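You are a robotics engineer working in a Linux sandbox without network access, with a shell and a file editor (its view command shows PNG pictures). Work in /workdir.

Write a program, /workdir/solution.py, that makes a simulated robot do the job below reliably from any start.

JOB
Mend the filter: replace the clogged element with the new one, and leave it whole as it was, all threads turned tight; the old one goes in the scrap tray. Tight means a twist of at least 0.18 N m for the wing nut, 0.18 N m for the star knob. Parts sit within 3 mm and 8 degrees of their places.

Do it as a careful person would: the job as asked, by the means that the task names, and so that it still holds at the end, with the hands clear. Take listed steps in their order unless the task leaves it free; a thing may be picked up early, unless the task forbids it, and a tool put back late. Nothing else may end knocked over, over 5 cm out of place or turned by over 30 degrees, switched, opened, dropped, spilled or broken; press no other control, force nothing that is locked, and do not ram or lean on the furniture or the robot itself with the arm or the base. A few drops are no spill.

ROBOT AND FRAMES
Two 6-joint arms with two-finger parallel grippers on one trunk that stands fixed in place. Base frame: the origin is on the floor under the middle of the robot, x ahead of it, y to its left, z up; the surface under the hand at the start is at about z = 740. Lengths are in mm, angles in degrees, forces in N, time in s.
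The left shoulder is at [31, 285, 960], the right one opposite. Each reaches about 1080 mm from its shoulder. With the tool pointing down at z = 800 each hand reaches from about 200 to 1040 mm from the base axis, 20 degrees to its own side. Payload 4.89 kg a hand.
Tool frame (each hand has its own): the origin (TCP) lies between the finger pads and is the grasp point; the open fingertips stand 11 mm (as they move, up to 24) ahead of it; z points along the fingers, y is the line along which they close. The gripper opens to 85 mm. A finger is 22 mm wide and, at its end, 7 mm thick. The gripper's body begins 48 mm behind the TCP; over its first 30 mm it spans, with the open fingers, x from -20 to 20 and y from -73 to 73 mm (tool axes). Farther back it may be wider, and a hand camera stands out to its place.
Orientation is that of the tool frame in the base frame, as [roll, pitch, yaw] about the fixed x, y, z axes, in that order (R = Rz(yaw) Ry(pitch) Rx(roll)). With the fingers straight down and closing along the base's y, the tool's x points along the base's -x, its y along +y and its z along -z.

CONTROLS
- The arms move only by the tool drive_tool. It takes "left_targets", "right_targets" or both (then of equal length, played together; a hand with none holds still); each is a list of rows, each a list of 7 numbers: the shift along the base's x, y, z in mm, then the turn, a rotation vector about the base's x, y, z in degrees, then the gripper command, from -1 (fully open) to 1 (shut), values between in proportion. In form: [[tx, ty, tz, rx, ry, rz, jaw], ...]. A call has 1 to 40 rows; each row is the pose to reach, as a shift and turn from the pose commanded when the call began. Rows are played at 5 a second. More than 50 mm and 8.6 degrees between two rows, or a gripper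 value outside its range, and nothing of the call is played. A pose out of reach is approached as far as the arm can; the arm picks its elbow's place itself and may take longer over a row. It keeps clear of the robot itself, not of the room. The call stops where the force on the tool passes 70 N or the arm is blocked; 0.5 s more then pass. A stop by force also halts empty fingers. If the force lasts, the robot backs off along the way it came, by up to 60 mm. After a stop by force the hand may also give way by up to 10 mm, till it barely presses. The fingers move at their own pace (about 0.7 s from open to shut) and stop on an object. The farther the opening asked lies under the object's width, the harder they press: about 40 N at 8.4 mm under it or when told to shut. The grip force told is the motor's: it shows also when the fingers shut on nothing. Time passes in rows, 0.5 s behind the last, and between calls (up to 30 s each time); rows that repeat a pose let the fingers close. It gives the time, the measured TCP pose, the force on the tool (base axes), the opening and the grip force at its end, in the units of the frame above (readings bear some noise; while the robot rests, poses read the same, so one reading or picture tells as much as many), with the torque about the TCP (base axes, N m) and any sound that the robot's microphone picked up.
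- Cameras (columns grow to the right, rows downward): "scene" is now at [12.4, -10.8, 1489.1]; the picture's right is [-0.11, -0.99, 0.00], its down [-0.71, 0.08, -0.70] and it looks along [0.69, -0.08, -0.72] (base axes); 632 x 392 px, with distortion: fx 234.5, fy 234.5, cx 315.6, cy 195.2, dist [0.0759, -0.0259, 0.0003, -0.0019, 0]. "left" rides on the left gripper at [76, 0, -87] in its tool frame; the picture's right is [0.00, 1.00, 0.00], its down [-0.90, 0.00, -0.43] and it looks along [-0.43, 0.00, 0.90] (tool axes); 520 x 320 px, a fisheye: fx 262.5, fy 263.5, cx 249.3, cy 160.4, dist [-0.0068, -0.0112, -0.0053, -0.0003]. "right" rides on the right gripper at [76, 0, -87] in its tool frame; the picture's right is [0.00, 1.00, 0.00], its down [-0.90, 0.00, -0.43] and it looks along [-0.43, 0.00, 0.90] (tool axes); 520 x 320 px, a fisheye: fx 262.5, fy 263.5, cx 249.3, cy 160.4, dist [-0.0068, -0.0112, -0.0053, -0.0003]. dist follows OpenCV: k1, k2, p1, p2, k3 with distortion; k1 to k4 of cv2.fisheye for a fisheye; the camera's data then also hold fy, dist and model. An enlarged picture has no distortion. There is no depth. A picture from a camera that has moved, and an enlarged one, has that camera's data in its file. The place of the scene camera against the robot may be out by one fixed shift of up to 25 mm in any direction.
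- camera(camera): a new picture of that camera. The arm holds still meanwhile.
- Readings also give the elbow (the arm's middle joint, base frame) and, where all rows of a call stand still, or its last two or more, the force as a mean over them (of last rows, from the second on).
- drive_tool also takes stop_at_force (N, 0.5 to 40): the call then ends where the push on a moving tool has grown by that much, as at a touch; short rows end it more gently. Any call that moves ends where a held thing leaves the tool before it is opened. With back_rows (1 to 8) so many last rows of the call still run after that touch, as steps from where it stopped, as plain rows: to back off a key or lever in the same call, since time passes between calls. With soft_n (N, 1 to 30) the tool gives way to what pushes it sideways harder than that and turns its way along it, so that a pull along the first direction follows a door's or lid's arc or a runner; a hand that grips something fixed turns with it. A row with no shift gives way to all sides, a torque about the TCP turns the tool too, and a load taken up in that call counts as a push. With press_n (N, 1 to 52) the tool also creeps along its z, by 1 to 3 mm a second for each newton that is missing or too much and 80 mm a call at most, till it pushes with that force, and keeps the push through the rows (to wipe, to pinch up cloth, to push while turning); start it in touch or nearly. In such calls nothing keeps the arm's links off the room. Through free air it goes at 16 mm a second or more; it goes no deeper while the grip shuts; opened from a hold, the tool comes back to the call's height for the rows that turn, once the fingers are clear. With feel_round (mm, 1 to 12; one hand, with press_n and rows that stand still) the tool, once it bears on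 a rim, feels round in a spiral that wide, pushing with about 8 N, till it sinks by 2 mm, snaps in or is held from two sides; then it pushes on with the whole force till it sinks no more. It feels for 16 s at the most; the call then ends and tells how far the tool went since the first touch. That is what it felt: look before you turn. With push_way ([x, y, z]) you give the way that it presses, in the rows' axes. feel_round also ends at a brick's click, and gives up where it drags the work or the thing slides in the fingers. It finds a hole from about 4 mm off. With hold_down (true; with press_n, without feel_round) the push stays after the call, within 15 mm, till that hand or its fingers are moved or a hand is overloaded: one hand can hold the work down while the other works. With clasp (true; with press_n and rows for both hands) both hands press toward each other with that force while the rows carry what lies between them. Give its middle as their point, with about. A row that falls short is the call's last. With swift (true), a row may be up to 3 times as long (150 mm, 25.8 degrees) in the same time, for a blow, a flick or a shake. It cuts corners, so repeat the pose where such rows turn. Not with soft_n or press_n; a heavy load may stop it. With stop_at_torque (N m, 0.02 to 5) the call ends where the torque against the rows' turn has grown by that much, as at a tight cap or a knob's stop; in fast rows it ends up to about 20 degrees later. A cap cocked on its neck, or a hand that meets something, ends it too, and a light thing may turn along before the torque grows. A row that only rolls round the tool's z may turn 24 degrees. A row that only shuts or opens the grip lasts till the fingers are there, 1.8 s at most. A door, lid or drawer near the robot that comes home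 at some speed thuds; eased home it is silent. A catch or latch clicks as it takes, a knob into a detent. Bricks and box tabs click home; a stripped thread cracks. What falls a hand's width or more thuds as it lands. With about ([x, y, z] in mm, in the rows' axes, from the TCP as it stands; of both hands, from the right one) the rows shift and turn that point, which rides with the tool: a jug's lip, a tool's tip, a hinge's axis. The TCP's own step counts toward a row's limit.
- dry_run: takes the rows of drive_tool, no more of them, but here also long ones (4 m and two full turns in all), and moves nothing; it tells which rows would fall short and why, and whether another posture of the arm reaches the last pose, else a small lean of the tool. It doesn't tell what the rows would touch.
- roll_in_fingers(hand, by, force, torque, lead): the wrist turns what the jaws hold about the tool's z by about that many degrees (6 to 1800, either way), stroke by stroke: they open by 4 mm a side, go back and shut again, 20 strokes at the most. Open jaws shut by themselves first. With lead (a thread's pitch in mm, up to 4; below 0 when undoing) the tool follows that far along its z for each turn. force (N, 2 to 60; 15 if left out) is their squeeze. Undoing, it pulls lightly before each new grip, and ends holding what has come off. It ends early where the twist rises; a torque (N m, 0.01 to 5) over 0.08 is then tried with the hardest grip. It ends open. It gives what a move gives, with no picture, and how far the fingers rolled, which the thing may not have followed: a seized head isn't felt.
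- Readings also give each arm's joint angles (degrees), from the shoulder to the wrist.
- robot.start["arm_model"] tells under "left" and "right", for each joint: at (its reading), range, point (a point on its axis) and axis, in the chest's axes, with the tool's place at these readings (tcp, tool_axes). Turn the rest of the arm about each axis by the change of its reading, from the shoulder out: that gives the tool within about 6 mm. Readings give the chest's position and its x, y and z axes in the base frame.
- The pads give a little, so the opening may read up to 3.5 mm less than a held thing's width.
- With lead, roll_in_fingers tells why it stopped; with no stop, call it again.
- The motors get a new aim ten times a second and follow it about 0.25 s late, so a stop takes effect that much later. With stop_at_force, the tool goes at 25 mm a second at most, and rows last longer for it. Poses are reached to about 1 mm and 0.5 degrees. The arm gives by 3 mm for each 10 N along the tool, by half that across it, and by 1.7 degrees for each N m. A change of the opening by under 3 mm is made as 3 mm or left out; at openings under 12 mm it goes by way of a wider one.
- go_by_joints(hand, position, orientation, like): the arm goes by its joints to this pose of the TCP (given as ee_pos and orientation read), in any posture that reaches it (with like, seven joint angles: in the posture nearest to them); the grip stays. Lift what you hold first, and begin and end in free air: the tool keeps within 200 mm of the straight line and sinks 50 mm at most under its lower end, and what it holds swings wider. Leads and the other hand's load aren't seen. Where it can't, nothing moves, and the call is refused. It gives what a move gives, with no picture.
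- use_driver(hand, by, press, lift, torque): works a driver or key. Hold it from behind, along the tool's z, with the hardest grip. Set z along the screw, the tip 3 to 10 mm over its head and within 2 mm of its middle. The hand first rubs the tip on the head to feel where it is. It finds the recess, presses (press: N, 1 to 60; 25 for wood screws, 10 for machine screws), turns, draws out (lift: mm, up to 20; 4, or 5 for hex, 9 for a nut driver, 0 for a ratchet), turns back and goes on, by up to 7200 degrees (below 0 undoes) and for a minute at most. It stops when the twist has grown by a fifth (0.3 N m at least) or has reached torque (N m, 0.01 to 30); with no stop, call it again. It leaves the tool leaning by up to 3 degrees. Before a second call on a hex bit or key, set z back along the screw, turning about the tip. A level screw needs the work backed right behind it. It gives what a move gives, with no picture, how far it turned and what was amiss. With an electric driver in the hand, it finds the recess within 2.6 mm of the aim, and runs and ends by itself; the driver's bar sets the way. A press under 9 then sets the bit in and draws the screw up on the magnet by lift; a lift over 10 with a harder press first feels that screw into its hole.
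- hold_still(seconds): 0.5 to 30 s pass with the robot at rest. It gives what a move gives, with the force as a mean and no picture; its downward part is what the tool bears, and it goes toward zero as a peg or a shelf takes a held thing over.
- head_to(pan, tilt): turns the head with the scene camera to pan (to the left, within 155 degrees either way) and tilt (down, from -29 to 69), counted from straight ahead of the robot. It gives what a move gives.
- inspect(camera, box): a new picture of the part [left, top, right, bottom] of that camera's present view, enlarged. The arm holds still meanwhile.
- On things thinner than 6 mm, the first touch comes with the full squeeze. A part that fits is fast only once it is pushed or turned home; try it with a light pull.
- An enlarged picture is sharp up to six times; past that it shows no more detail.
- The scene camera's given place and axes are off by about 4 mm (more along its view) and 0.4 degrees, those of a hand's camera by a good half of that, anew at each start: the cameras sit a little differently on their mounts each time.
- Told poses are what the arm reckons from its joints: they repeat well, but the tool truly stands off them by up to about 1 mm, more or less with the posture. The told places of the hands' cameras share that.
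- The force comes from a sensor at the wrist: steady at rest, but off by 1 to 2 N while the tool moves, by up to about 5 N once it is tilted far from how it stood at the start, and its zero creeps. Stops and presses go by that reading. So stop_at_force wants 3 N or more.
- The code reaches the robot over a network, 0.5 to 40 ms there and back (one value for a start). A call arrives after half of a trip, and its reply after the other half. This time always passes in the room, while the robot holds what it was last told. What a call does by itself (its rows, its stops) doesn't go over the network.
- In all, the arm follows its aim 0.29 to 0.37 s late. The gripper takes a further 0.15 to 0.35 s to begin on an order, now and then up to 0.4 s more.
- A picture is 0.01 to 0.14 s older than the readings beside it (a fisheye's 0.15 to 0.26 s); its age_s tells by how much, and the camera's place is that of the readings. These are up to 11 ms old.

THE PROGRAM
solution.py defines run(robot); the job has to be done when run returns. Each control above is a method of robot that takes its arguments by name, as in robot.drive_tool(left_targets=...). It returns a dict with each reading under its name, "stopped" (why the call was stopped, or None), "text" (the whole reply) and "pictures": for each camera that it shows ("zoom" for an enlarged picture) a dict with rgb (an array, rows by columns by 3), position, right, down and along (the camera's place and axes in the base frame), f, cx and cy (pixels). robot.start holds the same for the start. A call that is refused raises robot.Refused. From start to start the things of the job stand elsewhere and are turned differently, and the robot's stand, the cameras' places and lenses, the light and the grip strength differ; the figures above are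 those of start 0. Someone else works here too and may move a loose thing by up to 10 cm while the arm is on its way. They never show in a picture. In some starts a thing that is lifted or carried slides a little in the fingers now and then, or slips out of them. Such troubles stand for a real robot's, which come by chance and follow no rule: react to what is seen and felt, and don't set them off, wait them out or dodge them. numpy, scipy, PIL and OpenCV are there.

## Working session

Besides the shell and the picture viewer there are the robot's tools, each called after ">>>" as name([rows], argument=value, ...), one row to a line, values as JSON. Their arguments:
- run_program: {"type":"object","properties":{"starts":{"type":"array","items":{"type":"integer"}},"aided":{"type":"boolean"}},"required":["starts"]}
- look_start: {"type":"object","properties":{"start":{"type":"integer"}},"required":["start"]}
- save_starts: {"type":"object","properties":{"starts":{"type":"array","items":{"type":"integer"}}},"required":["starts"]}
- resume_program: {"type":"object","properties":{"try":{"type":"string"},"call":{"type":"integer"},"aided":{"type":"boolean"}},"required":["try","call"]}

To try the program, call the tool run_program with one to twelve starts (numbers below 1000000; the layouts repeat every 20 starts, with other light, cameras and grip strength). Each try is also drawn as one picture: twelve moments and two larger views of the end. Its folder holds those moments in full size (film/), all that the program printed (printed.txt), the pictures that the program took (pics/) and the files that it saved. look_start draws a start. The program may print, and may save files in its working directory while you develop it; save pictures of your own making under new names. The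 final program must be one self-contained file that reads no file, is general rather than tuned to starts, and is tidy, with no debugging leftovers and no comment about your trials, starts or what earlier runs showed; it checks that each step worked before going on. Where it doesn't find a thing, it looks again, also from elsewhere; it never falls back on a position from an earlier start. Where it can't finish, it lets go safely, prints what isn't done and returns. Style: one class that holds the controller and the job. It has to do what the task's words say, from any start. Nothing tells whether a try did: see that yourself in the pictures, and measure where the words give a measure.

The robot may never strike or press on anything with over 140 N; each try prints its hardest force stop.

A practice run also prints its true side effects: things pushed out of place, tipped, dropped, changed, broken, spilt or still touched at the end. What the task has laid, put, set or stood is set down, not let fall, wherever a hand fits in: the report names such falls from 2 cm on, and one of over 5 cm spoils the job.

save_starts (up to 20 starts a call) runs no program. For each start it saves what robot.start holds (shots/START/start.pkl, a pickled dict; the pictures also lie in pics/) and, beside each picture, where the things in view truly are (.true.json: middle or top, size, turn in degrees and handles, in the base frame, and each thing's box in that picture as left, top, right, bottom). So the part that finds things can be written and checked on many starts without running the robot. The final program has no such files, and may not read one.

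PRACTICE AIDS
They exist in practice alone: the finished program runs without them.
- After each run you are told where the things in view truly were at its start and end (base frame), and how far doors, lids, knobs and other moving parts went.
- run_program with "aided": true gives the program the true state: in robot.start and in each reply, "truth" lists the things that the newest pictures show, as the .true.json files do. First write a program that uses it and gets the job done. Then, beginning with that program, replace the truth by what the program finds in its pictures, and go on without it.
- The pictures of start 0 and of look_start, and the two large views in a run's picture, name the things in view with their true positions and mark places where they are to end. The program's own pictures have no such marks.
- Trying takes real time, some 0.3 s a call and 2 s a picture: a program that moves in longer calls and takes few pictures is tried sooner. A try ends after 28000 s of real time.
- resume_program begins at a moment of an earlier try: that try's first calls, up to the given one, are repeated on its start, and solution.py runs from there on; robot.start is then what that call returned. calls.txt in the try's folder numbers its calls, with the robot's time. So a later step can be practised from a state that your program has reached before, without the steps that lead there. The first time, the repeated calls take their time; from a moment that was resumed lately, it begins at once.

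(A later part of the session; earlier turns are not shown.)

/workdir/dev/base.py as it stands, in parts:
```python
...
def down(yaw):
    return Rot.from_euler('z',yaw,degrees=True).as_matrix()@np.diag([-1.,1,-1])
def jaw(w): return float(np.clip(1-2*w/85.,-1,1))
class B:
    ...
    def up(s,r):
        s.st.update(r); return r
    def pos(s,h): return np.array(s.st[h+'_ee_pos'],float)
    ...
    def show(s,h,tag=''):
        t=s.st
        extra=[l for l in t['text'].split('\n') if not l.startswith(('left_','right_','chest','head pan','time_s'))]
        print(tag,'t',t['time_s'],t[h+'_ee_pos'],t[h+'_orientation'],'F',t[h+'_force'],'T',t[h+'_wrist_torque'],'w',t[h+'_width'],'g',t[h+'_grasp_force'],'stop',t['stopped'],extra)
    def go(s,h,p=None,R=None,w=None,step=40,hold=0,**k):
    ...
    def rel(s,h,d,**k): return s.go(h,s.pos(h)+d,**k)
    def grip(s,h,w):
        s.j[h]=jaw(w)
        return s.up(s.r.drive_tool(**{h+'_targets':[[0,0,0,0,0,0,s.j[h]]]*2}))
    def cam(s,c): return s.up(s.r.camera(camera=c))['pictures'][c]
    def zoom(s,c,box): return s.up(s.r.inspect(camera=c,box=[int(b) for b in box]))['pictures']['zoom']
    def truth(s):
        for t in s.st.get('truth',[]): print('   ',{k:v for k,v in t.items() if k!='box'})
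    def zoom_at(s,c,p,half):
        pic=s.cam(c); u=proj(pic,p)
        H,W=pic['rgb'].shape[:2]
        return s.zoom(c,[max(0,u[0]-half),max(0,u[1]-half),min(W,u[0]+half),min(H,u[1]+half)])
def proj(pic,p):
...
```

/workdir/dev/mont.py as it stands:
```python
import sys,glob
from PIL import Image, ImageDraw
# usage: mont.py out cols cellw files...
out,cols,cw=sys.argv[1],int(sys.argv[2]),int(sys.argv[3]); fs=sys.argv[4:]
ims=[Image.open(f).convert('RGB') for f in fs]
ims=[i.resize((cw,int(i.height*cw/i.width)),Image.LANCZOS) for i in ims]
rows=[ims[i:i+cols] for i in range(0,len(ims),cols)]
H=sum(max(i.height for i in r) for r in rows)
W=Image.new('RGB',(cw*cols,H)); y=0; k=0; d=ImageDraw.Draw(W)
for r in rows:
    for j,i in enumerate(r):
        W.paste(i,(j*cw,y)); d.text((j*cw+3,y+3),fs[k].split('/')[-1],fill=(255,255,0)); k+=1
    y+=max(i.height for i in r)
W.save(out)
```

```bash
cd /workdir; cat runs/004_start0/calls.txt | tail -8; cat > dev/e1.py <<'E'
import time
def run(robot):
    b=B(robot); h='right'
    F=np.array([620,-130,0.])
    b.show(h)
    b.rel(h,[0,0,40],step=10); b.show(h)
    b.zoom_at('scene',F+[0,0,920],18)
    b.go(h,R=down(90));b.go(h,R=down(0)); b.show(h)
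    K=np.array([470,-30,0.])
    b.go(h,K+[0,0,983]); b.go(h,K+[0,0,785]); b.show(h)
    b.go(h,K+[0,0,755],step=3,stop_at_force=4); b.show(h,'set')
    b.grip(h,55); b.show(h); b.truth()
    b.go(h,K+[0,0,830]); b.zoom_at(h,K+[0,0,760],50); b.truth()
    b.go(h,K+[0,0,990]); b.go(h,F+[0,0,990]); b.zoom_at(h,F+[0,0,906],50); b.show(h)
    b.go(h,F+[0,0,912],step=15); b.show(h)
    b.grip(h,0); b.show(h,'grip'); b.cam(h)
    b.zoom_at('scene',F+[0,0,900],25)
    b.rel(h,[0,0,20],step=4); b.show(h); b.rel(h,[0,0,130],step=15); b.show(h)
    b.zoom_at('scene',F+[0,0,850],30); b.truth()
    H=np.array([470,-250,0.])
    b.go(h,H+[0,0,1060]); b.go(h,H+[0,0,890]);  b.go(h,H+[0,0,860],step=3,stop_at_force=4); b.show(h,'set')
    b.grip(h,55); b.go(h,H+[0,0,1000]); b.go(h,F+[0,0,1000]); b.zoom_at(h,F+[0,0,860],60); b.truth()
    b.zoom_at('scene',F+[0,0,870],20)
E
cat dev/base.py dev/e1.py > solution.py
```

```text
14 8.9 s camera
15 79.2 s roll_in_fingers
16 143.8 s roll_in_fingers
17 143.8 s camera
18 204.7 s roll_in_fingers
19 204.7 s camera
20 204.7 s camera
21 204.8 s inspect
```

>>> resume_program(try="004_start0", call=18, aided=true)

```text
start 0: the program ran to its end; ended at 242 s after 35 calls; force stops 0; side effects: none; picture: runs/005_start0/film.png
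truly, at the start (base frame, mm): new element middle [643.0, -268.0, 772.0], turned 146.0 degrees; filter hood middle [620.0, -130.0, 843.0], turned -90.0 degrees; star knob middle [620.0, -130.0, 919.0], turned -90.0 degrees; scrap top [700.0, 230.0, 744.0], turned -90.0 degrees
truly, at the end (base frame, mm): new element middle [643.0, -268.0, 772.0], turned 146.0 degrees; retaining plate middle [620.0, -130.0, 849.0], turned -90.0 degrees; filter hood middle [469.0, -250.0, 803.0], turned -90.0 degrees; wing nut middle [620.0, -130.0, 870.0], turned -90.0 degrees; star knob middle [470.0, -30.0, 753.0], turned -91.0 degrees; clogged element middle [620.0, -130.0, 812.0], turned -90.0 degrees; scrap top [700.0, 230.0, 744.0], turned -90.0 degrees; leaflet middle [887.0, -346.0, 873.0], turned -102.0 degrees; scrap tray middle [700.0, 230.0, 755.0], turned -90.0 degrees
 [[619.0, -130.0, 1047.0]]}
    {'name': 'wing nut', 'centre': [620.0, -130.0, 870.0], 'size': [39.0, 16.0, 20.0], 'yaw': -90.0, 'tilt': 0, 'foot_top_z': [860.0, 880.0]}
    {'name': 'star knob', 'centre': [470.0, -30.0, 753.0], 'size': [36.0, 33.0, 26.0], 'yaw': -91.0, 'tilt': 0, 'foot_top_z': [740.0, 766.0]}
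    {'name': 'clogged element', 'centre': [620.0, -130.0, 812.0], 'size': [58.0, 58.0, 64.0], 'yaw': -90.0, 'tilt': 0, 'foot_top_z': [780.0, 844.0]}
    {'name': 'scrap', 'top': [700.0, 230.0, 744.0], 'size': [142.0, 112.0], 'yaw': -90.0}
    {'name': 'leaflet', 'centre': [887.0, -346.0, 873.0], 'size': [420.0, 193.0, 265.0], 'yaw': -102.0, 'tilt': 0, 'foot_top_z': [740.0, 1005.0]}
set t 236.7 [469.8, -249.9, 873.7] [179.9, 0.0, -180.0] F [0.2, -0.6, -0.9] T [0.09, 0.02, 0.01] w 34.8 g 39.8 stop stopped in row 8 (right hand): the force on the tool changed by as much as was asked; the commanded pose now lies on the row's line, as far along as the tool got ["right joints allow a turn about the tool's z of: [170.0, -180.0]", "stopped in row 8 (right hand): the force on the tool changed by as much as was asked; the commanded pose now lies on the row's line, as far along as the tool got"]
    {'name': 'new element', 'centre': [643.0, -268.0, 772.0], 'size': [58.0, 58.0, 64.0], 'yaw': 146.0, 'tilt': 0, 'foot_top_z': [740.0, 804.0]}
    {'name': 'retaining plate', 'centre': [620.0, -130.0, 849.0], 'size': [56.0, 56.0, 21.0], 'yaw': -90.0, 'tilt': 0, 'foot_top_z': [839.0, 860.0]}
    {'name': 'filter hood', 'centre': [469.0, -250.0, 803.0], 'size': [90.0, 90.0, 126.0], 'yaw': -90.0, 'tilt': 0, 'foot_top_z': [740.0, 866.0], 'handles': [[469.0, -250.0, 858.0]]}
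    {'name': 'wing nut', 'centre': [620.0, -130.0, 870.0], 'size': [39.0, 16.0, 20.0], 'yaw': -90.0, 'tilt': 0, 'foot_top_z': [860.0, 880.0]}
    {'name': 'star knob', 'centre': [470.0, -30.0, 753.0], 'size': [36.0, 33.0, 26.0], 'yaw': -91.0, 'tilt': 0, 'foot_top_z': [740.0, 766.0]}
    {'name': 'clogged element', 'centre': [620.0, -130.0, 812.0], 'size': [58.0, 58.0, 64.0], 'yaw': -90.0, 'tilt': 0, 'foot_top_z': [780.0, 844.0]}
    {'name': 'scrap', 'top': [700.0, 230.0, 744.0], 'size': [142.0, 112.0], 'yaw': -90.0}
    {'name': 'leaflet', 'centre': [887.0, -346.0, 873.0], 'size': [420.0, 193.0, 265.0], 'yaw': -102.0, 'tilt': 0, 'foot_top_z': [740.0, 1005.0]}
    {'name': 'scrap tray', 'centre': [700.0, 230.0, 755.0], 'size': [150.0, 120.0, 30.0], 'yaw': -90.0, 'tilt': 0, 'foot_top_z': [740.0, 770.0]}
```

```bash
cd /workdir/runs/005_start0/pics; python3 ../../../dev/mont.py /workdir/pics/m.png 3 520 $(ls *_zoom.png) 
```

```text
(no output)
```

View /workdir/pics/m.png

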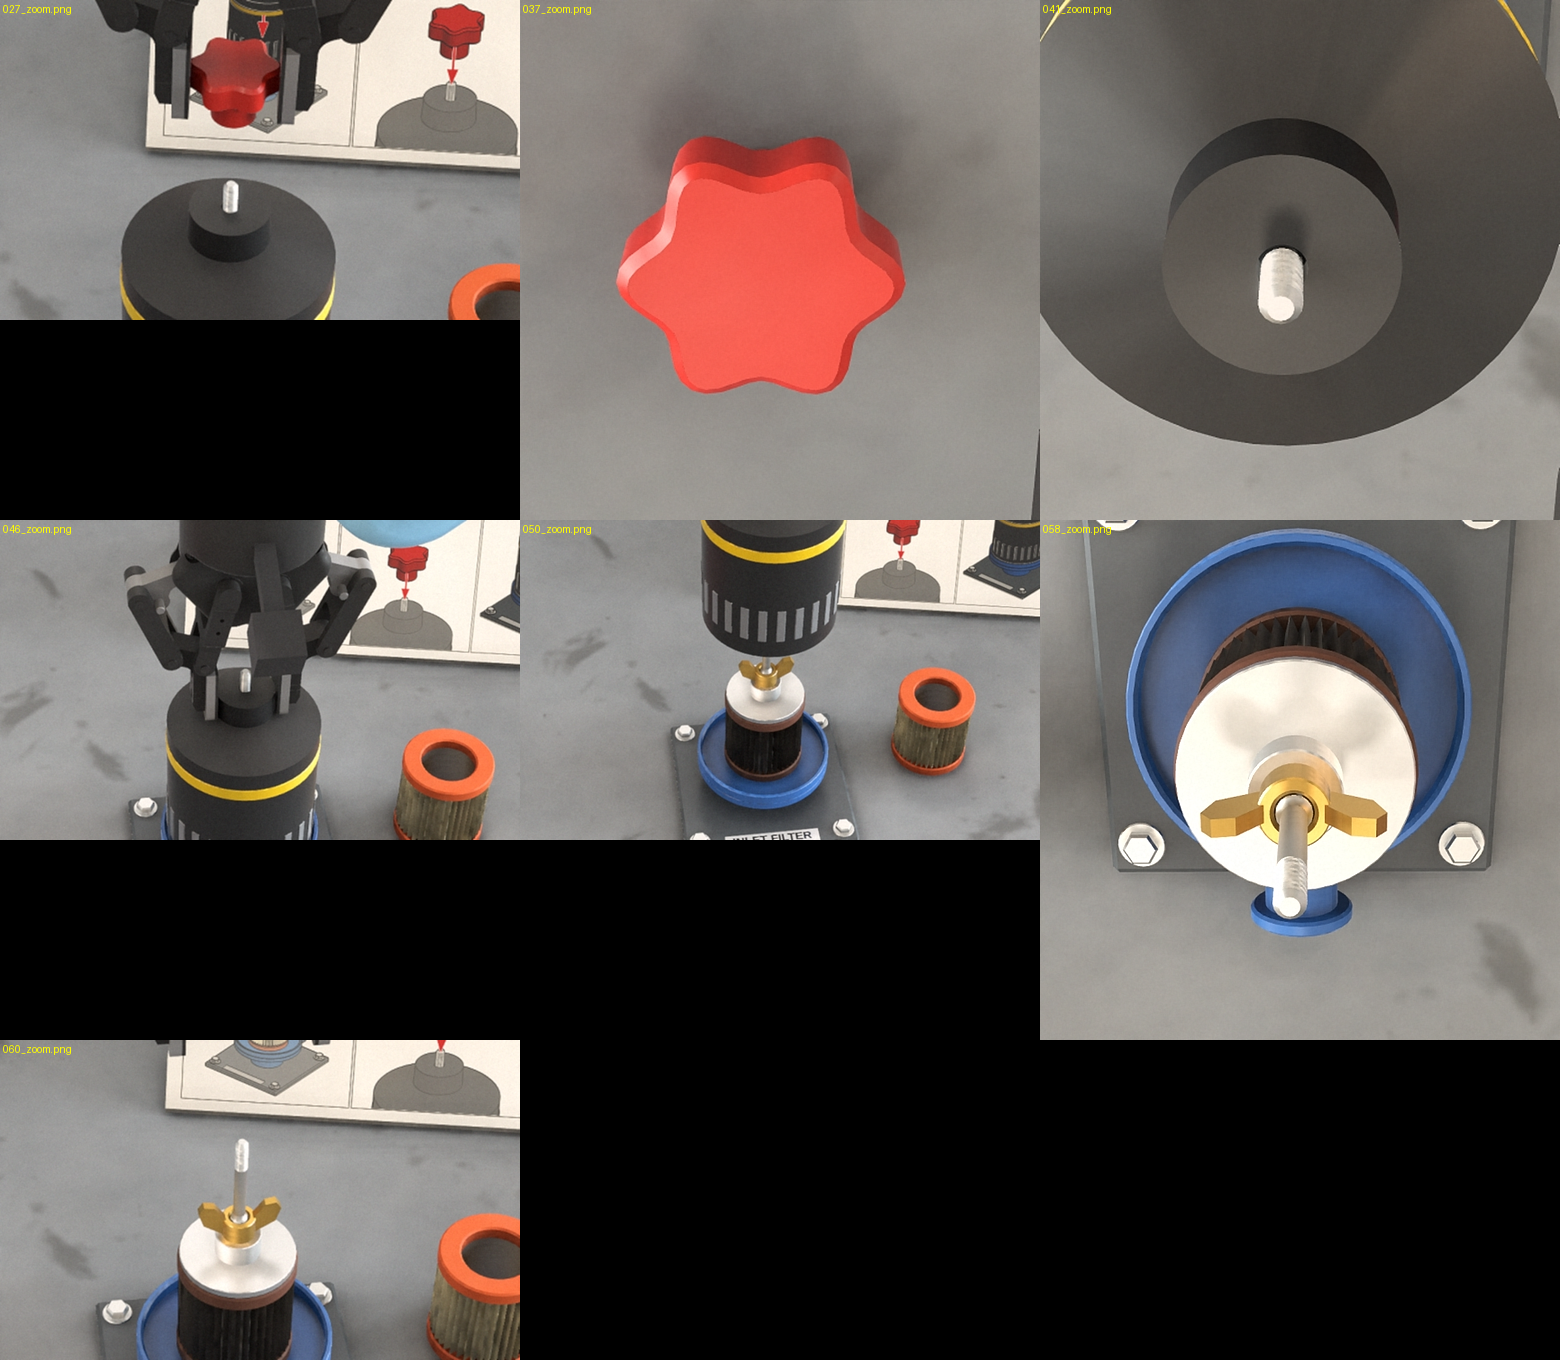

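```bash
cd /workdir; grep -v "^    {" runs/005_start0/printed.txt | cut -c1-170; cat > dev/e1.py <<'E'
def brief(b,h,tag):
    t=b.st; print(tag,t['time_s'],t[h+'_ee_pos'],t[h+'_orientation'],'F',t[h+'_force'],'T',t[h+'_wrist_torque'],'w',t[h+'_width'],'g',t[h+'_grasp_force'],(t['stopped'] or '')[:80],[l for l in t['text'].split('\n') if 'sound' in l or 'heard' in l])
def tr(b,name):
    return [(t['centre'],t['yaw'],t['tilt']) for t in b.st['truth'] if t['name']==name]
def turn(b,h,deg,rate=24,dz=0,hold=0,**k):
    n=int(math.ceil(abs(deg)/rate))
    rows=[[0,0,dz,0,0,deg*i/n,b.j[h]] for i in range(1,n+1)]
    rows+=[rows[-1]]*hold
    b.up(b.r.drive_tool(**{h+'_targets':rows},**k))
def run(robot):
    b=B(robot); h='right'
    F=np.array([620,-130,0.])
    b.go(h,F+[0,0,1000],down(0),w=52); turn(b,h,-150); brief(b,h,'pre')
    b.go(h,F+[0,0,937],down(-150),step=15);b.go(h,F+[0,0,937],down(-150)); brief(b,h,'at')
    b.grip(h,0); brief(b,h,'grip')
    for i in range(10):
        turn(b,h,3,hold=2); brief(b,h,'brk')
    for i in range(8):
        turn(b,h,-4,hold=2,stop_at_torque=0.4); brief(b,h,'re')
    b.cam(h); print(tr(b,'star knob'))
    b.grip(h,48);  b.go(h,F+[0,0,937],down(-150)); b.grip(h,0)
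    z=937
    for i in range(10):
        turn(b,h,300); brief(b,h,'turned')
        b.go(h,[*b.pos(h)[:2],b.pos(h)[2]+3],hold=2); brief(b,h,'pull')
        if b.st[h+'_force'][2]>-3: break
        z+=0.83
        b.go(h,[*F[:2],z]); b.grip(h,48); turn(b,h,-300); b.grip(h,0)
    b.cam(h); print(tr(b,'star knob'))
E
cat dev/base.py dev/e1.py > solution.py
```

```text
 t 204.7 [619.2, -129.3, 943.6] [-179.4, 0.1, -10.6] F [0.2, 0.1, -0.1] T [-0.02, 0.02, -0.01] w 35.6 g 39.6 stop it has come off its thread and is still held ['fingers r
 t 206.1 [619.0, -129.5, 984.1] [-179.4, 0.1, -10.6] F [0.0, -0.7, -0.3] T [0.11, -0.02, -0.02] w 35.6 g 39.2 stop None ["right joints allow a turn about the tool's z of:
 t 211.9 [619.1, -129.4, 983.6] [179.9, 0.0, 179.9] F [0.2, -0.4, 0.2] T [0.07, 0.01, -0.01] w 35.6 g 40.1 stop None ["right joints allow a turn about the tool's z of: [1
 t 215.2 [470.0, -29.7, 784.2] [179.9, 0.0, -180.0] F [0.2, -0.8, 0.7] T [0.12, 0.04, 0.01] w 35.6 g 39.5 stop None ["right joints allow a turn about the tool's z of: [14
set t 217.4 [470.1, -29.6, 766.7] [179.9, 0.0, -180.0] F [0.8, -0.4, 1.1] T [0.1, 0.1, 0.01] w 35.6 g 39.9 stop stopped in row 9 (right hand): the force on the tool chang
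 t 218.9 [470.1, -29.7, 766.7] [179.9, 0.0, -180.0] F [0.6, -0.7, 0.6] T [0.09, 0.09, 0.01] w 55.2 g 0.1 stop None ["right joints allow a turn about the tool's z of: [140
 t 223.3 [620.1, -130.0, 990.5] [179.8, -0.1, -179.9] F [0.5, -0.8, 0.3] T [0.13, 0.07, -0.03] w 55.2 g 0.2 stop None ['5.05 times; it has an f, cx and cy of its own']
 t 225.2 [620.4, -130.0, 912.0] [179.9, 0.0, -180.0] F [0.7, -0.7, 0.7] T [0.09, 0.09, 0.01] w 55.2 g 0.0 stop None ["right joints allow a turn about the tool's z of: [16
grip t 227.1 [620.4, -129.8, 913.2] [179.9, 0.1, -180.0] F [-0.5, -0.5, 4.7] T [0.01, 0.03, -0.02] w 34.8 g 39.7 stop None ["right joints allow a turn about the tool's z 
 t 228.8 [620.0, -130.1, 932.1] [179.9, 0.0, -180.0] F [0.2, -1.1, -2.3] T [0.16, 0.03, -0.01] w 34.8 g 40.4 stop None ["right joints allow a turn about the tool's z of: 
 t 231.2 [619.7, -130.3, 1062.2] [179.9, 0.0, -180.0] F [-0.5, -0.7, -1.8] T [0.11, -0.08, -0.02] w 34.8 g 39.6 stop None ["right joints allow a turn about the tool's z o
set t 236.7 [469.8, -249.9, 873.7] [179.9, 0.0, -180.0] F [0.2, -0.6, -0.9] T [0.09, 0.02, 0.01] w 34.8 g 39.8 stop stopped in row 8 (right hand): the force on the tool c
```

>>> run_program(starts=[0], aided=true)

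```text
start 0: the program ran to its end; ended at 90 s after 54 calls; force stops 0; side effects: fl knob is still touched; picture: runs/006_start0/film.png
truly, at the start (base frame, mm): new element middle [643.0, -268.0, 772.0], turned 146.0 degrees; filter hood middle [620.0, -130.0, 843.0], turned -90.0 degrees; star knob middle [620.0, -130.0, 919.0], turned -90.0 degrees; scrap top [700.0, 230.0, 744.0], turned -90.0 degrees
truly, at the end (base frame, mm): new element middle [643.0, -268.0, 772.0], turned 146.0 degrees; filter hood middle [620.0, -130.0, 843.0], turned -90.0 degrees; star knob middle [620.0, -130.0, 923.0], turned -31.0 degrees; scrap top [700.0, 230.0, 744.0], turned -90.0 degrees; leaflet middle [887.0, -346.0, 873.0], turned -102.0 degrees; scrap tray middle [700.0, 230.0, 755.0], turned -90.0 degrees
4] [-179.8, -0.1, 50.6] F [0.1, 4.0, 2.5] T [-0.08, 0.0, -0.04] w 32.8 g 39.9  []
brk 19.1 [620.2, -129.6, 937.4] [-179.8, -0.1, 53.8] F [-0.2, 4.0, 2.5] T [-0.08, -0.06, -0.04] w 32.8 g 39.0  []
brk 20.4 [620.1, -129.6, 937.4] [-179.8, -0.1, 56.8] F [0.7, 4.0, 2.8] T [-0.08, 0.08, -0.04] w 32.8 g 39.6  []
brk 21.6 [620.1, -129.5, 937.4] [-179.8, -0.1, 59.5] F [0.0, 3.6, 2.3] T [-0.02, -0.01, -0.04] w 32.8 g 39.4  []
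re 22.8 [620.1, -129.6, 937.4] [-179.8, -0.1, 56.0] F [0.6, 3.9, 1.8] T [-0.1, 0.03, 0.02] w 32.8 g 39.1  []
re 24.1 [620.2, -129.6, 937.4] [-179.8, -0.1, 52.0] F [0.8, 3.9, 2.6] T [-0.02, 0.09, 0.03] w 32.8 g 39.5  []
re 25.3 [620.2, -129.6, 937.4] [-179.6, 0.0, 47.9] F [1.1, 4.5, 2.9] T [0.07, 0.13, 0.04] w 32.8 g 39.9  []
re 26.6 [620.3, -129.6, 937.3] [-179.6, 0.1, 43.8] F [1.4, 4.0, 0.5] T [0.18, 0.03, 0.03] w 32.8 g 39.7  []
re 27.8 [620.3, -129.6, 937.3] [-179.6, 0.0, 39.9] F [1.0, 3.8, 0.2] T [0.22, 0.14, 0.0] w 32.8 g 40.3  []
re 29.0 [620.3, -129.7, 937.3] [-179.5, 0.1, 36.0] F [1.1, 3.7, 0.4] T [0.19, 0.04, 0.03] w 32.8 g 38.9  []
re 30.3 [620.3, -129.7, 937.3] [-179.6, 0.0, 31.8] F [2.9, 4.8, 0.6] T [0.08, 0.19, 0.05] w 32.8 g 39.9  []
re 31.5 [620.3, -129.7, 937.3] [-179.8, 0.2, 28.2] F [-0.4, 6.2, 0.0] T [0.1, -0.22, 0.12] w 32.8 g 39.3  []
[([620.0, -130.0, 919.0], -92.0, 0)]
turned 39.6 [620.0, -129.7, 937.5] [179.8, -0.2, -30.2] F [-0.6, 3.9, 2.4] T [-0.03, 0.0, -0.04] w 32.8 g 39.5  []
pull 40.8 [620.0, -129.7, 937.5] [179.8, -0.1, -30.1] F [1.1, 4.8, -4.4] T [0.01, -0.04, -0.03] w 32.8 g 39.3  []
turned 51.6 [619.2, -129.2, 941.0] [179.9, 0.0, -30.3] F [1.3, 5.9, 2.2] T [-0.04, 0.0, -0.04] w 32.4 g 39.7  []
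pull 52.9 [619.3, -129.2, 941.0] [179.9, 0.0, -30.2] F [-0.1, 7.3, -4.1] T [-0.05, -0.08, -0.04] w 32.4 g 39.4  []
turned 63.5 [619.3, -129.5, 941.9] [179.9, 0.1, -30.4] F [-1.1, 6.2, 2.7] T [-0.09, 0.22, -0.03] w 32.8 g 39.1  []
pull 64.7 [619.3, -129.5, 942.0] [-180.0, 0.0, -30.4] F [0.2, 7.6, -4.3] T [0.05, 0.05, 0.01] w 32.8 g 39.5  []
turned 76.3 [620.0, -130.2, 942.3] [179.9, -0.1, -30.7] F [-1.5, 6.7, 1.7] T [0.12, 0.05, -0.03] w 32.8 g 39.5  []
pull 77.6 [620.1, -130.2, 942.4] [179.9, 0.0, -30.6] F [0.1, 5.9, -3.7] T [0.19, 0.07, -0.02] w 32.8 g 39.1  []
turned 88.4 [619.2, -129.6, 943.4] [179.9, 0.2, -30.4] F [-3.7, 4.5, 1.1] T [0.23, 0.13, -0.03] w 32.4 g 39.5  []
pull 89.7 [619.3, -129.6, 943.4] [179.8, 0.2, -30.4] F [-4.7, 5.2, -1.5] T [0.22, 0.04, -0.02] w 32.4 g 40.1  []
[([620.0, -130.0, 923.0], -31.0, 0)]
```

```bash
cd /workdir; cat runs/006_start0/printed.txt | cut -c1-200
```

```text
pre 4.7 [619.5, -129.7, 999.7] [-179.9, 0.1, 30.0] F [-0.1, -0.3, -0.2] T [0.05, -0.02, 0.0] w 52.4 g 0.0  []
at 7.1 [620.5, -129.8, 937.2] [-179.8, 0.2, 29.7] F [-0.5, 0.4, -0.1] T [-0.04, -0.07, -0.01] w 52.4 g 0.1  []
grip 9.2 [620.3, -129.7, 937.3] [-179.9, 0.0, 29.8] F [2.0, 4.3, 0.7] T [-0.57, -0.26, 0.1] w 32.8 g 39.9  []
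brk 10.4 [620.3, -129.7, 937.3] [-179.8, -0.1, 32.8] F [0.7, 4.9, 0.6] T [-0.18, 0.01, 0.01] w 32.8 g 38.8  []
brk 11.7 [620.3, -129.6, 937.3] [-179.8, 0.0, 35.7] F [1.1, 3.8, 0.8] T [-0.03, 0.05, -0.03] w 32.8 g 38.9  []
brk 12.9 [620.2, -129.6, 937.4] [-179.8, 0.0, 38.9] F [1.4, 4.4, 0.5] T [-0.1, 0.1, -0.05] w 32.8 g 39.4  []
brk 14.2 [620.2, -129.6, 937.4] [-179.8, 0.0, 41.7] F [0.1, 4.3, 3.2] T [-0.12, 0.0, -0.03] w 32.8 g 39.2  []
brk 15.4 [620.2, -129.6, 937.4] [-179.8, 0.0, 44.8] F [0.0, 4.0, 1.9] T [-0.08, -0.03, -0.03] w 32.8 g 39.5  []
brk 16.6 [620.2, -129.6, 937.4] [-179.8, -0.1, 47.7] F [0.2, 4.8, 2.3] T [-0.19, 0.02, -0.04] w 32.8 g 39.8  []
brk 17.9 [620.2, -129.6, 937.4] [-179.8, -0.1, 50.6] F [0.1, 4.0, 2.5] T [-0.08, 0.0, -0.04] w 32.8 g 39.9  []
brk 19.1 [620.2, -129.6, 937.4] [-179.8, -0.1, 53.8] F [-0.2, 4.0, 2.5] T [-0.08, -0.06, -0.04] w 32.8 g 39.0  []
brk 20.4 [620.1, -129.6, 937.4] [-179.8, -0.1, 56.8] F [0.7, 4.0, 2.8] T [-0.08, 0.08, -0.04] w 32.8 g 39.6  []
brk 21.6 [620.1, -129.5, 937.4] [-179.8, -0.1, 59.5] F [0.0, 3.6, 2.3] T [-0.02, -0.01, -0.04] w 32.8 g 39.4  []
re 22.8 [620.1, -129.6, 937.4] [-179.8, -0.1, 56.0] F [0.6, 3.9, 1.8] T [-0.1, 0.03, 0.02] w 32.8 g 39.1  []
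re 24.1 [620.2, -129.6, 937.4] [-179.8, -0.1, 52.0] F [0.8, 3.9, 2.6] T [-0.02, 0.09, 0.03] w 32.8 g 39.5  []
re 25.3 [620.2, -129.6, 937.4] [-179.6, 0.0, 47.9] F [1.1, 4.5, 2.9] T [0.07, 0.13, 0.04] w 32.8 g 39.9  []
re 26.6 [620.3, -129.6, 937.3] [-179.6, 0.1, 43.8] F [1.4, 4.0, 0.5] T [0.18, 0.03, 0.03] w 32.8 g 39.7  []
re 27.8 [620.3, -129.6, 937.3] [-179.6, 0.0, 39.9] F [1.0, 3.8, 0.2] T [0.22, 0.14, 0.0] w 32.8 g 40.3  []
re 29.0 [620.3, -129.7, 937.3] [-179.5, 0.1, 36.0] F [1.1, 3.7, 0.4] T [0.19, 0.04, 0.03] w 32.8 g 38.9  []
re 30.3 [620.3, -129.7, 937.3] [-179.6, 0.0, 31.8] F [2.9, 4.8, 0.6] T [0.08, 0.19, 0.05] w 32.8 g 39.9  []
re 31.5 [620.3, -129.7, 937.3] [-179.8, 0.2, 28.2] F [-0.4, 6.2, 0.0] T [0.1, -0.22, 0.12] w 32.8 g 39.3  []
[([620.0, -130.0, 919.0], -92.0, 0)]
turned 39.6 [620.0, -129.7, 937.5] [179.8, -0.2, -30.2] F [-0.6, 3.9, 2.4] T [-0.03, 0.0, -0.04] w 32.8 g 39.5  []
pull 40.8 [620.0, -129.7, 937.5] [179.8, -0.1, -30.1] F [1.1, 4.8, -4.4] T [0.01, -0.04, -0.03] w 32.8 g 39.3  []
turned 51.6 [619.2, -129.2, 941.0] [179.9, 0.0, -30.3] F [1.3, 5.9, 2.2] T [-0.04, 0.0, -0.04] w 32.4 g 39.7  []
pull 52.9 [619.3, -129.2, 941.0] [179.9, 0.0, -30.2] F [-0.1, 7.3, -4.1] T [-0.05, -0.08, -0.04] w 32.4 g 39.4  []
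turned 63.5 [619.3, -129.5, 941.9] [179.9, 0.1, -30.4] F [-1.1, 6.2, 2.7] T [-0.09, 0.22, -0.03] w 32.8 g 39.1  []
pull 64.7 [619.3, -129.5, 942.0] [-180.0, 0.0, -30.4] F [0.2, 7.6, -4.3] T [0.05, 0.05, 0.01] w 32.8 g 39.5  []
turned 76.3 [620.0, -130.2, 942.3] [179.9, -0.1, -30.7] F [-1.5, 6.7, 1.7] T [0.12, 0.05, -0.03] w 32.8 g 39.5  []
pull 77.6 [620.1, -130.2, 942.4] [179.9, 0.0, -30.6] F [0.1, 5.9, -3.7] T [0.19, 0.07, -0.02] w 32.8 g 39.1  []
turned 88.4 [619.2, -129.6, 943.4] [179.9, 0.2, -30.4] F [-3.7, 4.5, 1.1] T [0.23, 0.13, -0.03] w 32.4 g 39.5  []
pull 89.7 [619.3, -129.6, 943.4] [179.8, 0.2, -30.4] F [-4.7, 5.2, -1.5] T [0.22, 0.04, -0.02] w 32.4 g 40.1  []
[([620.0, -130.0, 923.0], -31.0, 0)]
```

```bash
cd /workdir; cat > dev/b2.py <<'E'
class C(B):
    def __init__(s,robot):
        B.__init__(s,robot)
        s.p={h:s.pos(h) for h in s.j}; s.yaw={}
        for h in s.j:
            R=s.R(h); s.yaw[h]=math.degrees(math.atan2(-R[0,1],R[1,1]))
    def brief(b,h,tag):
        t=b.st; print(tag,t['time_s'],'cmd',b.p[h],round(b.yaw[h]),t[h+'_ee_pos'],t[h+'_orientation'],'F',t[h+'_force'],'T',t[h+'_wrist_torque'],'w',t[h+'_width'],'g',t[h+'_grasp_force'],(b.stop or '')[:90],b.snd)
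    def tr(b,name):
        print('    TRUE',name,[(t['centre'],t['yaw'],t['tilt']) for t in b.st['truth'] if t['name']==name])
    def play(s,h,keys,**k):
        "keys: list of (pos,yaw,jaw,nrows)"
        rows=[]; p,y=s.p[h],s.yaw[h]
        for q,a,j,n in keys:
            q=np.array(q,float)
            for i in range(1,n+1):
                rows.append([*map(float,p+(q-p)*i/n-s.p[h]),0.,0.,float(y+(a-y)*i/n-s.yaw[h]),float(j)])
            p,y=q,a
        r=s.up(s.r.drive_tool(**{h+'_targets':rows},**k))
        s.stop=r['stopped']; s.snd=[l for l in r['text'].split('\n') if not l.startswith(('left','right','chest','head pan','time_s','stopped'))]
        if r['stopped']:
            import re
            m=re.search(r'row (\d+)',r['stopped']); i=int(m.group(1))-1 if m else len(rows)-1
            R=s.R(h); ym=math.degrees(math.atan2(-R[0,1],R[1,1])); ye=s.yaw[h]+rows[i][5]
            s.yaw[h]=ye+(ym-ye+180)%360-180; s.j[h]=rows[i][6]
            q=s.p[h]+rows[i][:3]; q[2]=s.pos(h)[2]; s.p[h]=q
        else:
            s.p[h],s.yaw[h],s.j[h]=p,y,rows[-1][6]
        return r
    def mv(s,h,p=None,yaw=None,w=None,step=45,hold=0,**k):
        p=s.p[h] if p is None else np.array(p,float); yaw=s.yaw[h] if yaw is None else yaw
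        d=np.linalg.norm(p-s.p[h]); j=s.j[h] if w is None else jaw(w)
        n=max(1,math.ceil(d/step),math.ceil(abs(yaw-s.yaw[h])/(8.5 if d>0 else 23.9)))
        return s.play(h,[(p,yaw,j,n)]+([(p,yaw,j,hold)] if hold else []),**k)
    def dz(s,h,d,**k): return s.mv(h,s.p[h]+[0,0,d],**k)
    def gr(s,h,w): return s.play(h,[(s.p[h],s.yaw[h],jaw(w),1)])
    def undo(s,h,span,pitch,wopen,name):
        a=s.yaw[h]; p=s.p[h].copy(); n=math.ceil(span/23.9); Z=np.array([0,0,1.])
        for i in range(24):
            keys=[] if i==0 else [(p,a+span,1,1),(p,a+span,jaw(wopen),1),(p,a,jaw(wopen),n),(p,a,jaw(wopen),1)]
            keys+=[(p,a,1,1),(p,a+span,1,n)]
            p=p+Z*pitch*span/360
            keys+=[(p+3*Z,a+span,1,1),(p+3*Z,a+span,1,3)]
            s.play(h,keys); s.brief(h,f'undo{i}')
            if s.st[h+'_force'][2]>-3: break
    def zm(s,h,p,half):
        st=s.r.start['pictures'].get(h) if 'pictures' in s.r.start else None
        R=s.R(h); f=dict(position=s.pos(h)+R@[76,0,-87],right=R@[0,1,0],down=R@[-.903,0,-.429],along=R@[-.429,0,.903],f=262.5,cx=249.3,cy=160.4,model='fisheye',dist=[0,0,0,0])
        u=proj(f,p)
        return s.zoom(h,[max(0,u[0]-half),max(0,u[1]-half),min(520,u[0]+half),min(320,u[1]+half)])
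E
cat > dev/e1.py <<'E'
def run(robot):
    b=C(robot); h='right'
    F=np.array([620,-130,0.])
    b.mv(h,F+[0,0,1000],-50,w=48); b.mv(h,yaw=-150); b.mv(h,F+[0,0,937],step=20); b.brief(h,'at')
    b.undo(h,300,1.0,46,'star knob')
    b.dz(h,30,step=10); b.mv(h,yaw=0); b.zm(h,b.pos(h),70); b.tr('star knob')
    K=np.array([470,-30,0.])
    b.mv(h,K+[0,0,975]); b.mv(h,K+[0,0,782]); b.mv(h,K+[0,0,755],step=3,stop_at_force=4); b.brief(h,'set')
    b.gr(h,55); b.mv(h,K+[0,0,960]); b.mv(h,F+[0,0,960]); b.mv(h,F+[0,0,915],step=15)
    b.gr(h,0); b.brief(h,'hood'); b.dz(h,20,step=5); b.dz(h,130,step=25); b.zm(h,b.pos(h),90)
    H=np.array([470,-250,0.])
    b.mv(h,H+[0,0,1060]); b.mv(h,H+[0,0,885]);  b.mv(h,H+[0,0,860],step=3,stop_at_force=4); b.brief(h,'set')
    b.gr(h,50); b.mv(h,H+[0,0,960]); b.mv(h,F+[0,0,960]); b.zm(h,F+[0,0,880],60)
    b.mv(h,yaw=-90); b.mv(h,F+[0,0,886],step=15); b.brief(h,'nut'); b.zm(h,F+[0,0,880],70)
    b.gr(h,0); b.brief(h,'nut'); b.zm(h,F+[0,0,880],70); b.tr('wing nut')
    b.undo(h,180,1.25,50,'wing nut'); b.zm(h,F+[0,0,880],70); b.tr('wing nut')
    b.dz(h,60,step=8,stop_at_force=15); b.brief(h,'nut up'); b.zm(h,b.pos(h)-[0,0,15],70); b.tr('wing nut')
    N=np.array([520,60,0.])
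    b.mv(h,N+[0,0,960],0); b.mv(h,N+[0,0,780]); b.mv(h,N+[0,0,755],step=3,stop_at_force=4); b.brief(h,'set')
    b.gr(h,50); b.mv(h,N+[0,0,820]); b.zm(h,N+[0,0,750],50); b.tr('wing nut'); b.mv(h,N+[0,0,960]); b.mv(h,F+[0,0,960]); b.zm(h,F+[0,0,870],60)
    b.mv(h,F+[0,0,874],step=15); b.gr(h,0); b.brief(h,'plate'); b.zm(h,F+[0,0,860],90)
    b.dz(h,95,step=8,stop_at_force=15); b.brief(h,'plate up'); b.zm(h,b.pos(h)-[0,0,25],90);b.tr('retaining plate')
    P=np.array([420,100,0.])
    b.mv(h,P+[0,0,960],0); b.mv(h,P+[0,0,790]); b.mv(h,P+[0,0,755],step=3,stop_at_force=4); b.brief(h,'set')
    b.gr(h,85); b.mv(h,P+[0,0,820]); b.zm(h,P+[0,0,750],70); b.tr('retaining plate'); b.mv(h,P+[0,0,960]); b.mv(h,F+[0,0,960]); b.zm(h,F+[0,0,850],60)
E
cat dev/base.py dev/b2.py dev/e1.py > solution.py
```

```text
(no output)
```

>>> run_program(starts=[0], aided=true)

```text
start 0: the program ran to its end; ended at 227 s after 76 calls; force stops 0; side effects: none; picture: runs/007_start0/film.png
truly, at the start (base frame, mm): new element middle [643.0, -268.0, 772.0], turned 146.0 degrees; filter hood middle [620.0, -130.0, 843.0], turned -90.0 degrees; star knob middle [620.0, -130.0, 919.0], turned -90.0 degrees; scrap top [700.0, 230.0, 744.0], turned -90.0 degrees
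truly, at the end (base frame, mm): new element middle [643.0, -268.0, 772.0], turned 146.0 degrees; retaining plate middle [420.0, 100.0, 750.0], turned -90.0 degrees; filter hood middle [470.0, -250.0, 803.0], turned -90.0 degrees; wing nut middle [520.0, 60.0, 750.0], turned -25.0 degrees; star knob middle [471.0, -30.0, 753.0], turned -1.0 degrees; clogged element middle [620.0, -130.0, 812.0], turned -90.0 degrees; scrap top [700.0, 230.0, 744.0], turned -90.0 degrees; leaflet middle [887.0, -346.0, 873.0], turned -102.0 degrees; scrap tray middle [700.0, 230.0, 755.0], turned -90.0 degrees
[]
undo4 134.7 cmd [ 620.   -130.    892.12] 90 [619.8, -129.9, 888.8] [-179.8, 0.0, -90.1] F [0.6, -0.4, -8.5] T [0.1, 0.04, -0.02] w 16.0 g 39.7  []
undo5 141.7 cmd [ 620.   -130.    892.75] 90 [619.7, -129.6, 889.7] [-179.9, 0.0, -89.8] F [0.2, 0.5, -9.1] T [0.01, -0.01, -0.02] w 16.0 g 39.4  []
undo6 148.7 cmd [ 620.   -130.    893.38] 90 [619.7, -129.8, 890.2] [-179.9, 0.2, -90.1] F [0.1, 0.1, -7.9] T [0.01, -0.03, -0.02] w 16.0 g 39.6  []
undo7 155.7 cmd [ 620. -130.  894.] 90 [619.8, -129.5, 891.2] [-179.9, 0.0, -89.9] F [0.6, -0.7, -8.9] T [0.16, 0.02, -0.02] w 16.0 g 40.0  []
undo8 162.8 cmd [ 620.   -130.    894.62] 90 [619.8, -129.7, 891.5] [-179.9, 0.2, -89.9] F [0.5, -0.9, -8.7] T [0.15, -0.01, 0.02] w 16.0 g 39.9  []
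undo9 169.8 cmd [ 620.   -130.    895.25] 90 [619.7, -129.4, 892.0] [-179.9, 0.0, -89.8] F [0.5, -0.5, -8.1] T [0.12, 0.04, -0.01] w 16.0 g 40.0  []
undo10 177.0 cmd [ 620.   -130.    895.88] 90 [619.7, -129.6, 892.4] [180.0, 0.0, -90.0] F [0.9, -0.6, -8.5] T [0.13, 0.08, -0.02] w 16.0 g 39.6  []
undo11 184.1 cmd [ 620.  -130.   896.5] 90 [619.8, -129.4, 893.6] [-179.9, 0.1, -89.5] F [2.7, 3.5, -5.9] T [0.08, -0.07, -0.02] w 16.0 g 39.6  []
undo12 191.3 cmd [ 620.   -130.    897.12] 90 [619.9, -130.2, 896.4] [179.8, 0.1, -89.9] F [0.0, -0.7, -0.1] T [0.11, 0.0, 0.0] w 16.0 g 39.7  []
    TRUE wing nut [([620.0, -130.0, 880.0], 65.0, 0)]
nut up 194.3 cmd [ 620.   -130.    957.12] 90 [620.0, -130.1, 956.6] [179.8, 0.1, -89.9] F [-0.3, -1.2, 0.1] T [0.18, -0.04, -0.02] w 16.0 g 40.1  []
    TRUE wing nut [([620.0, -130.0, 941.0], 65.0, 0)]
set 200.6 cmd [520.   60.  765.9] 0 [520.1, 59.9, 765.9] [179.9, 0.2, -179.7] F [0.5, -0.8, 0.6] T [0.12, 0.08, 0.0] w 16.0 g 40.1 stopped in row 7 (right hand): the force on the tool changed by as much as was asked; the  []
    TRUE wing nut [([520.0, 60.0, 750.0], -25.0, 0)]
plate 210.2 cmd [ 620. -130.  874.] 0 [620.0, -129.8, 873.7] [179.9, 0.2, -179.7] F [0.5, -0.7, 0.7] T [0.11, 0.07, 0.02] w 22.0 g 39.7  []
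plate up 214.7 cmd [ 620. -130.  969.] 0 [619.5, -130.2, 969.3] [179.9, 0.2, -179.7] F [0.5, -1.3, -0.3] T [0.2, 0.07, -0.02] w 22.0 g 39.9  []
    TRUE retaining plate [([619.0, -130.0, 945.0], -90.0, 0)]
set 220.4 cmd [420.  100.  774.5] 0 [420.1, 100.3, 774.5] [179.9, 0.1, 179.8] F [0.3, -0.9, 1.4] T [0.15, 0.03, 0.0] w 22.0 g 39.8 stopped in row 8 (right hand): the force on the tool changed by as much as was asked; the  []
    TRUE retaining plate [([420.0, 100.0, 750.0], -90.0, 0)]
```

```bash
cd /workdir; cat runs/007_start0/printed.txt | cut -c1-220 | head -14; tail -2 runs/007_start0/calls.txt; cd /workdir/runs/007_start0/pics; python3 ../../../dev/mont.py /workdir/pics/m.png 4 400 $(ls *_zoom.png) 
```

```text
at 5.3 cmd [ 620. -130.  937.] -150 [620.3, -129.4, 936.9] [180.0, 0.1, 30.0] F [-0.1, 0.4, 0.9] T [-0.04, -0.01, -0.01] w 48.4 g 0.0  []
undo0 10.0 cmd [ 620.   -130.    940.83] 150 [620.4, -129.9, 938.4] [-180.0, 0.1, -30.2] F [1.1, 0.0, -5.6] T [0.1, 0.1, 0.02] w 32.8 g 39.8  []
undo1 18.8 cmd [ 620.   -130.    941.67] 150 [620.6, -129.9, 939.0] [179.9, -0.2, -30.1] F [-0.1, 0.5, -8.4] T [0.03, -0.03, 0.03] w 32.4 g 39.8  []
undo2 27.4 cmd [ 620.  -130.   942.5] 150 [620.0, -130.0, 939.7] [-180.0, 0.1, -30.2] F [0.6, 0.8, -8.4] T [-0.07, 0.04, -0.04] w 32.8 g 39.9  []
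undo3 35.9 cmd [ 620.   -130.    943.33] 150 [620.0, -130.2, 940.5] [179.9, 0.0, -29.9] F [0.1, 0.6, -8.6] T [0.01, -0.03, 0.02] w 32.8 g 40.3  []
undo4 44.7 cmd [ 620.   -130.    944.17] 150 [619.8, -130.0, 941.4] [179.9, 0.2, -30.2] F [0.2, 0.1, -8.8] T [0.01, -0.01, 0.01] w 32.4 g 39.7  []
undo5 53.6 cmd [ 620. -130.  945.] 150 [620.1, -129.9, 942.0] [179.9, -0.1, -29.9] F [-0.2, 0.1, -8.9] T [0.04, -0.06, -0.02] w 32.8 g 40.0  []
undo6 62.4 cmd [ 620.   -130.    945.83] 150 [620.0, -129.9, 943.1] [-179.9, 0.2, -30.0] F [0.5, 0.7, -5.8] T [0.0, 0.0, 0.01] w 32.8 g 39.9  []
undo7 71.1 cmd [ 620.   -130.    946.67] 150 [620.2, -129.8, 946.7] [179.8, 0.1, -30.0] F [-0.3, -0.5, 0.3] T [0.07, -0.05, -0.01] w 32.4 g 39.6  []
    TRUE star knob [([621.0, -130.0, 958.0], -1.0, 0)]
set 79.4 cmd [470.  -30.  770.8] 0 [470.1, -30.3, 770.8] [180.0, -0.1, 179.9] F [0.2, 0.1, 1.8] T [0.0, 0.03, 0.01] w 32.4 g 40.2 stopped in row 6 (right hand): the force on the tool changed by as much as was asked; the 
hood 86.4 cmd [ 620. -130.  915.] 0 [620.0, -130.0, 914.9] [-179.9, -0.1, 179.9] F [0.5, -0.5, 0.9] T [0.04, 0.07, -0.01] w 34.4 g 39.8  []
set 94.5 cmd [ 470.  -250.   875.2] 0 [470.5, -249.9, 875.2] [180.0, -0.1, 179.9] F [-0.2, -0.3, -1.8] T [0.03, -0.04, -0.01] w 34.4 g 39.0 stopped in row 6 (right hand): the force on the tool changed by as much as was a
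nut 101.7 cmd [ 620. -130.  886.] -90 [620.1, -129.9, 885.6] [-179.8, -0.1, 90.4] F [0.4, -1.0, 0.2] T [0.14, 0.05, -0.01] w 50.0 g 0.0  []
75 226.8 s drive_tool
76 226.8 s inspect
```

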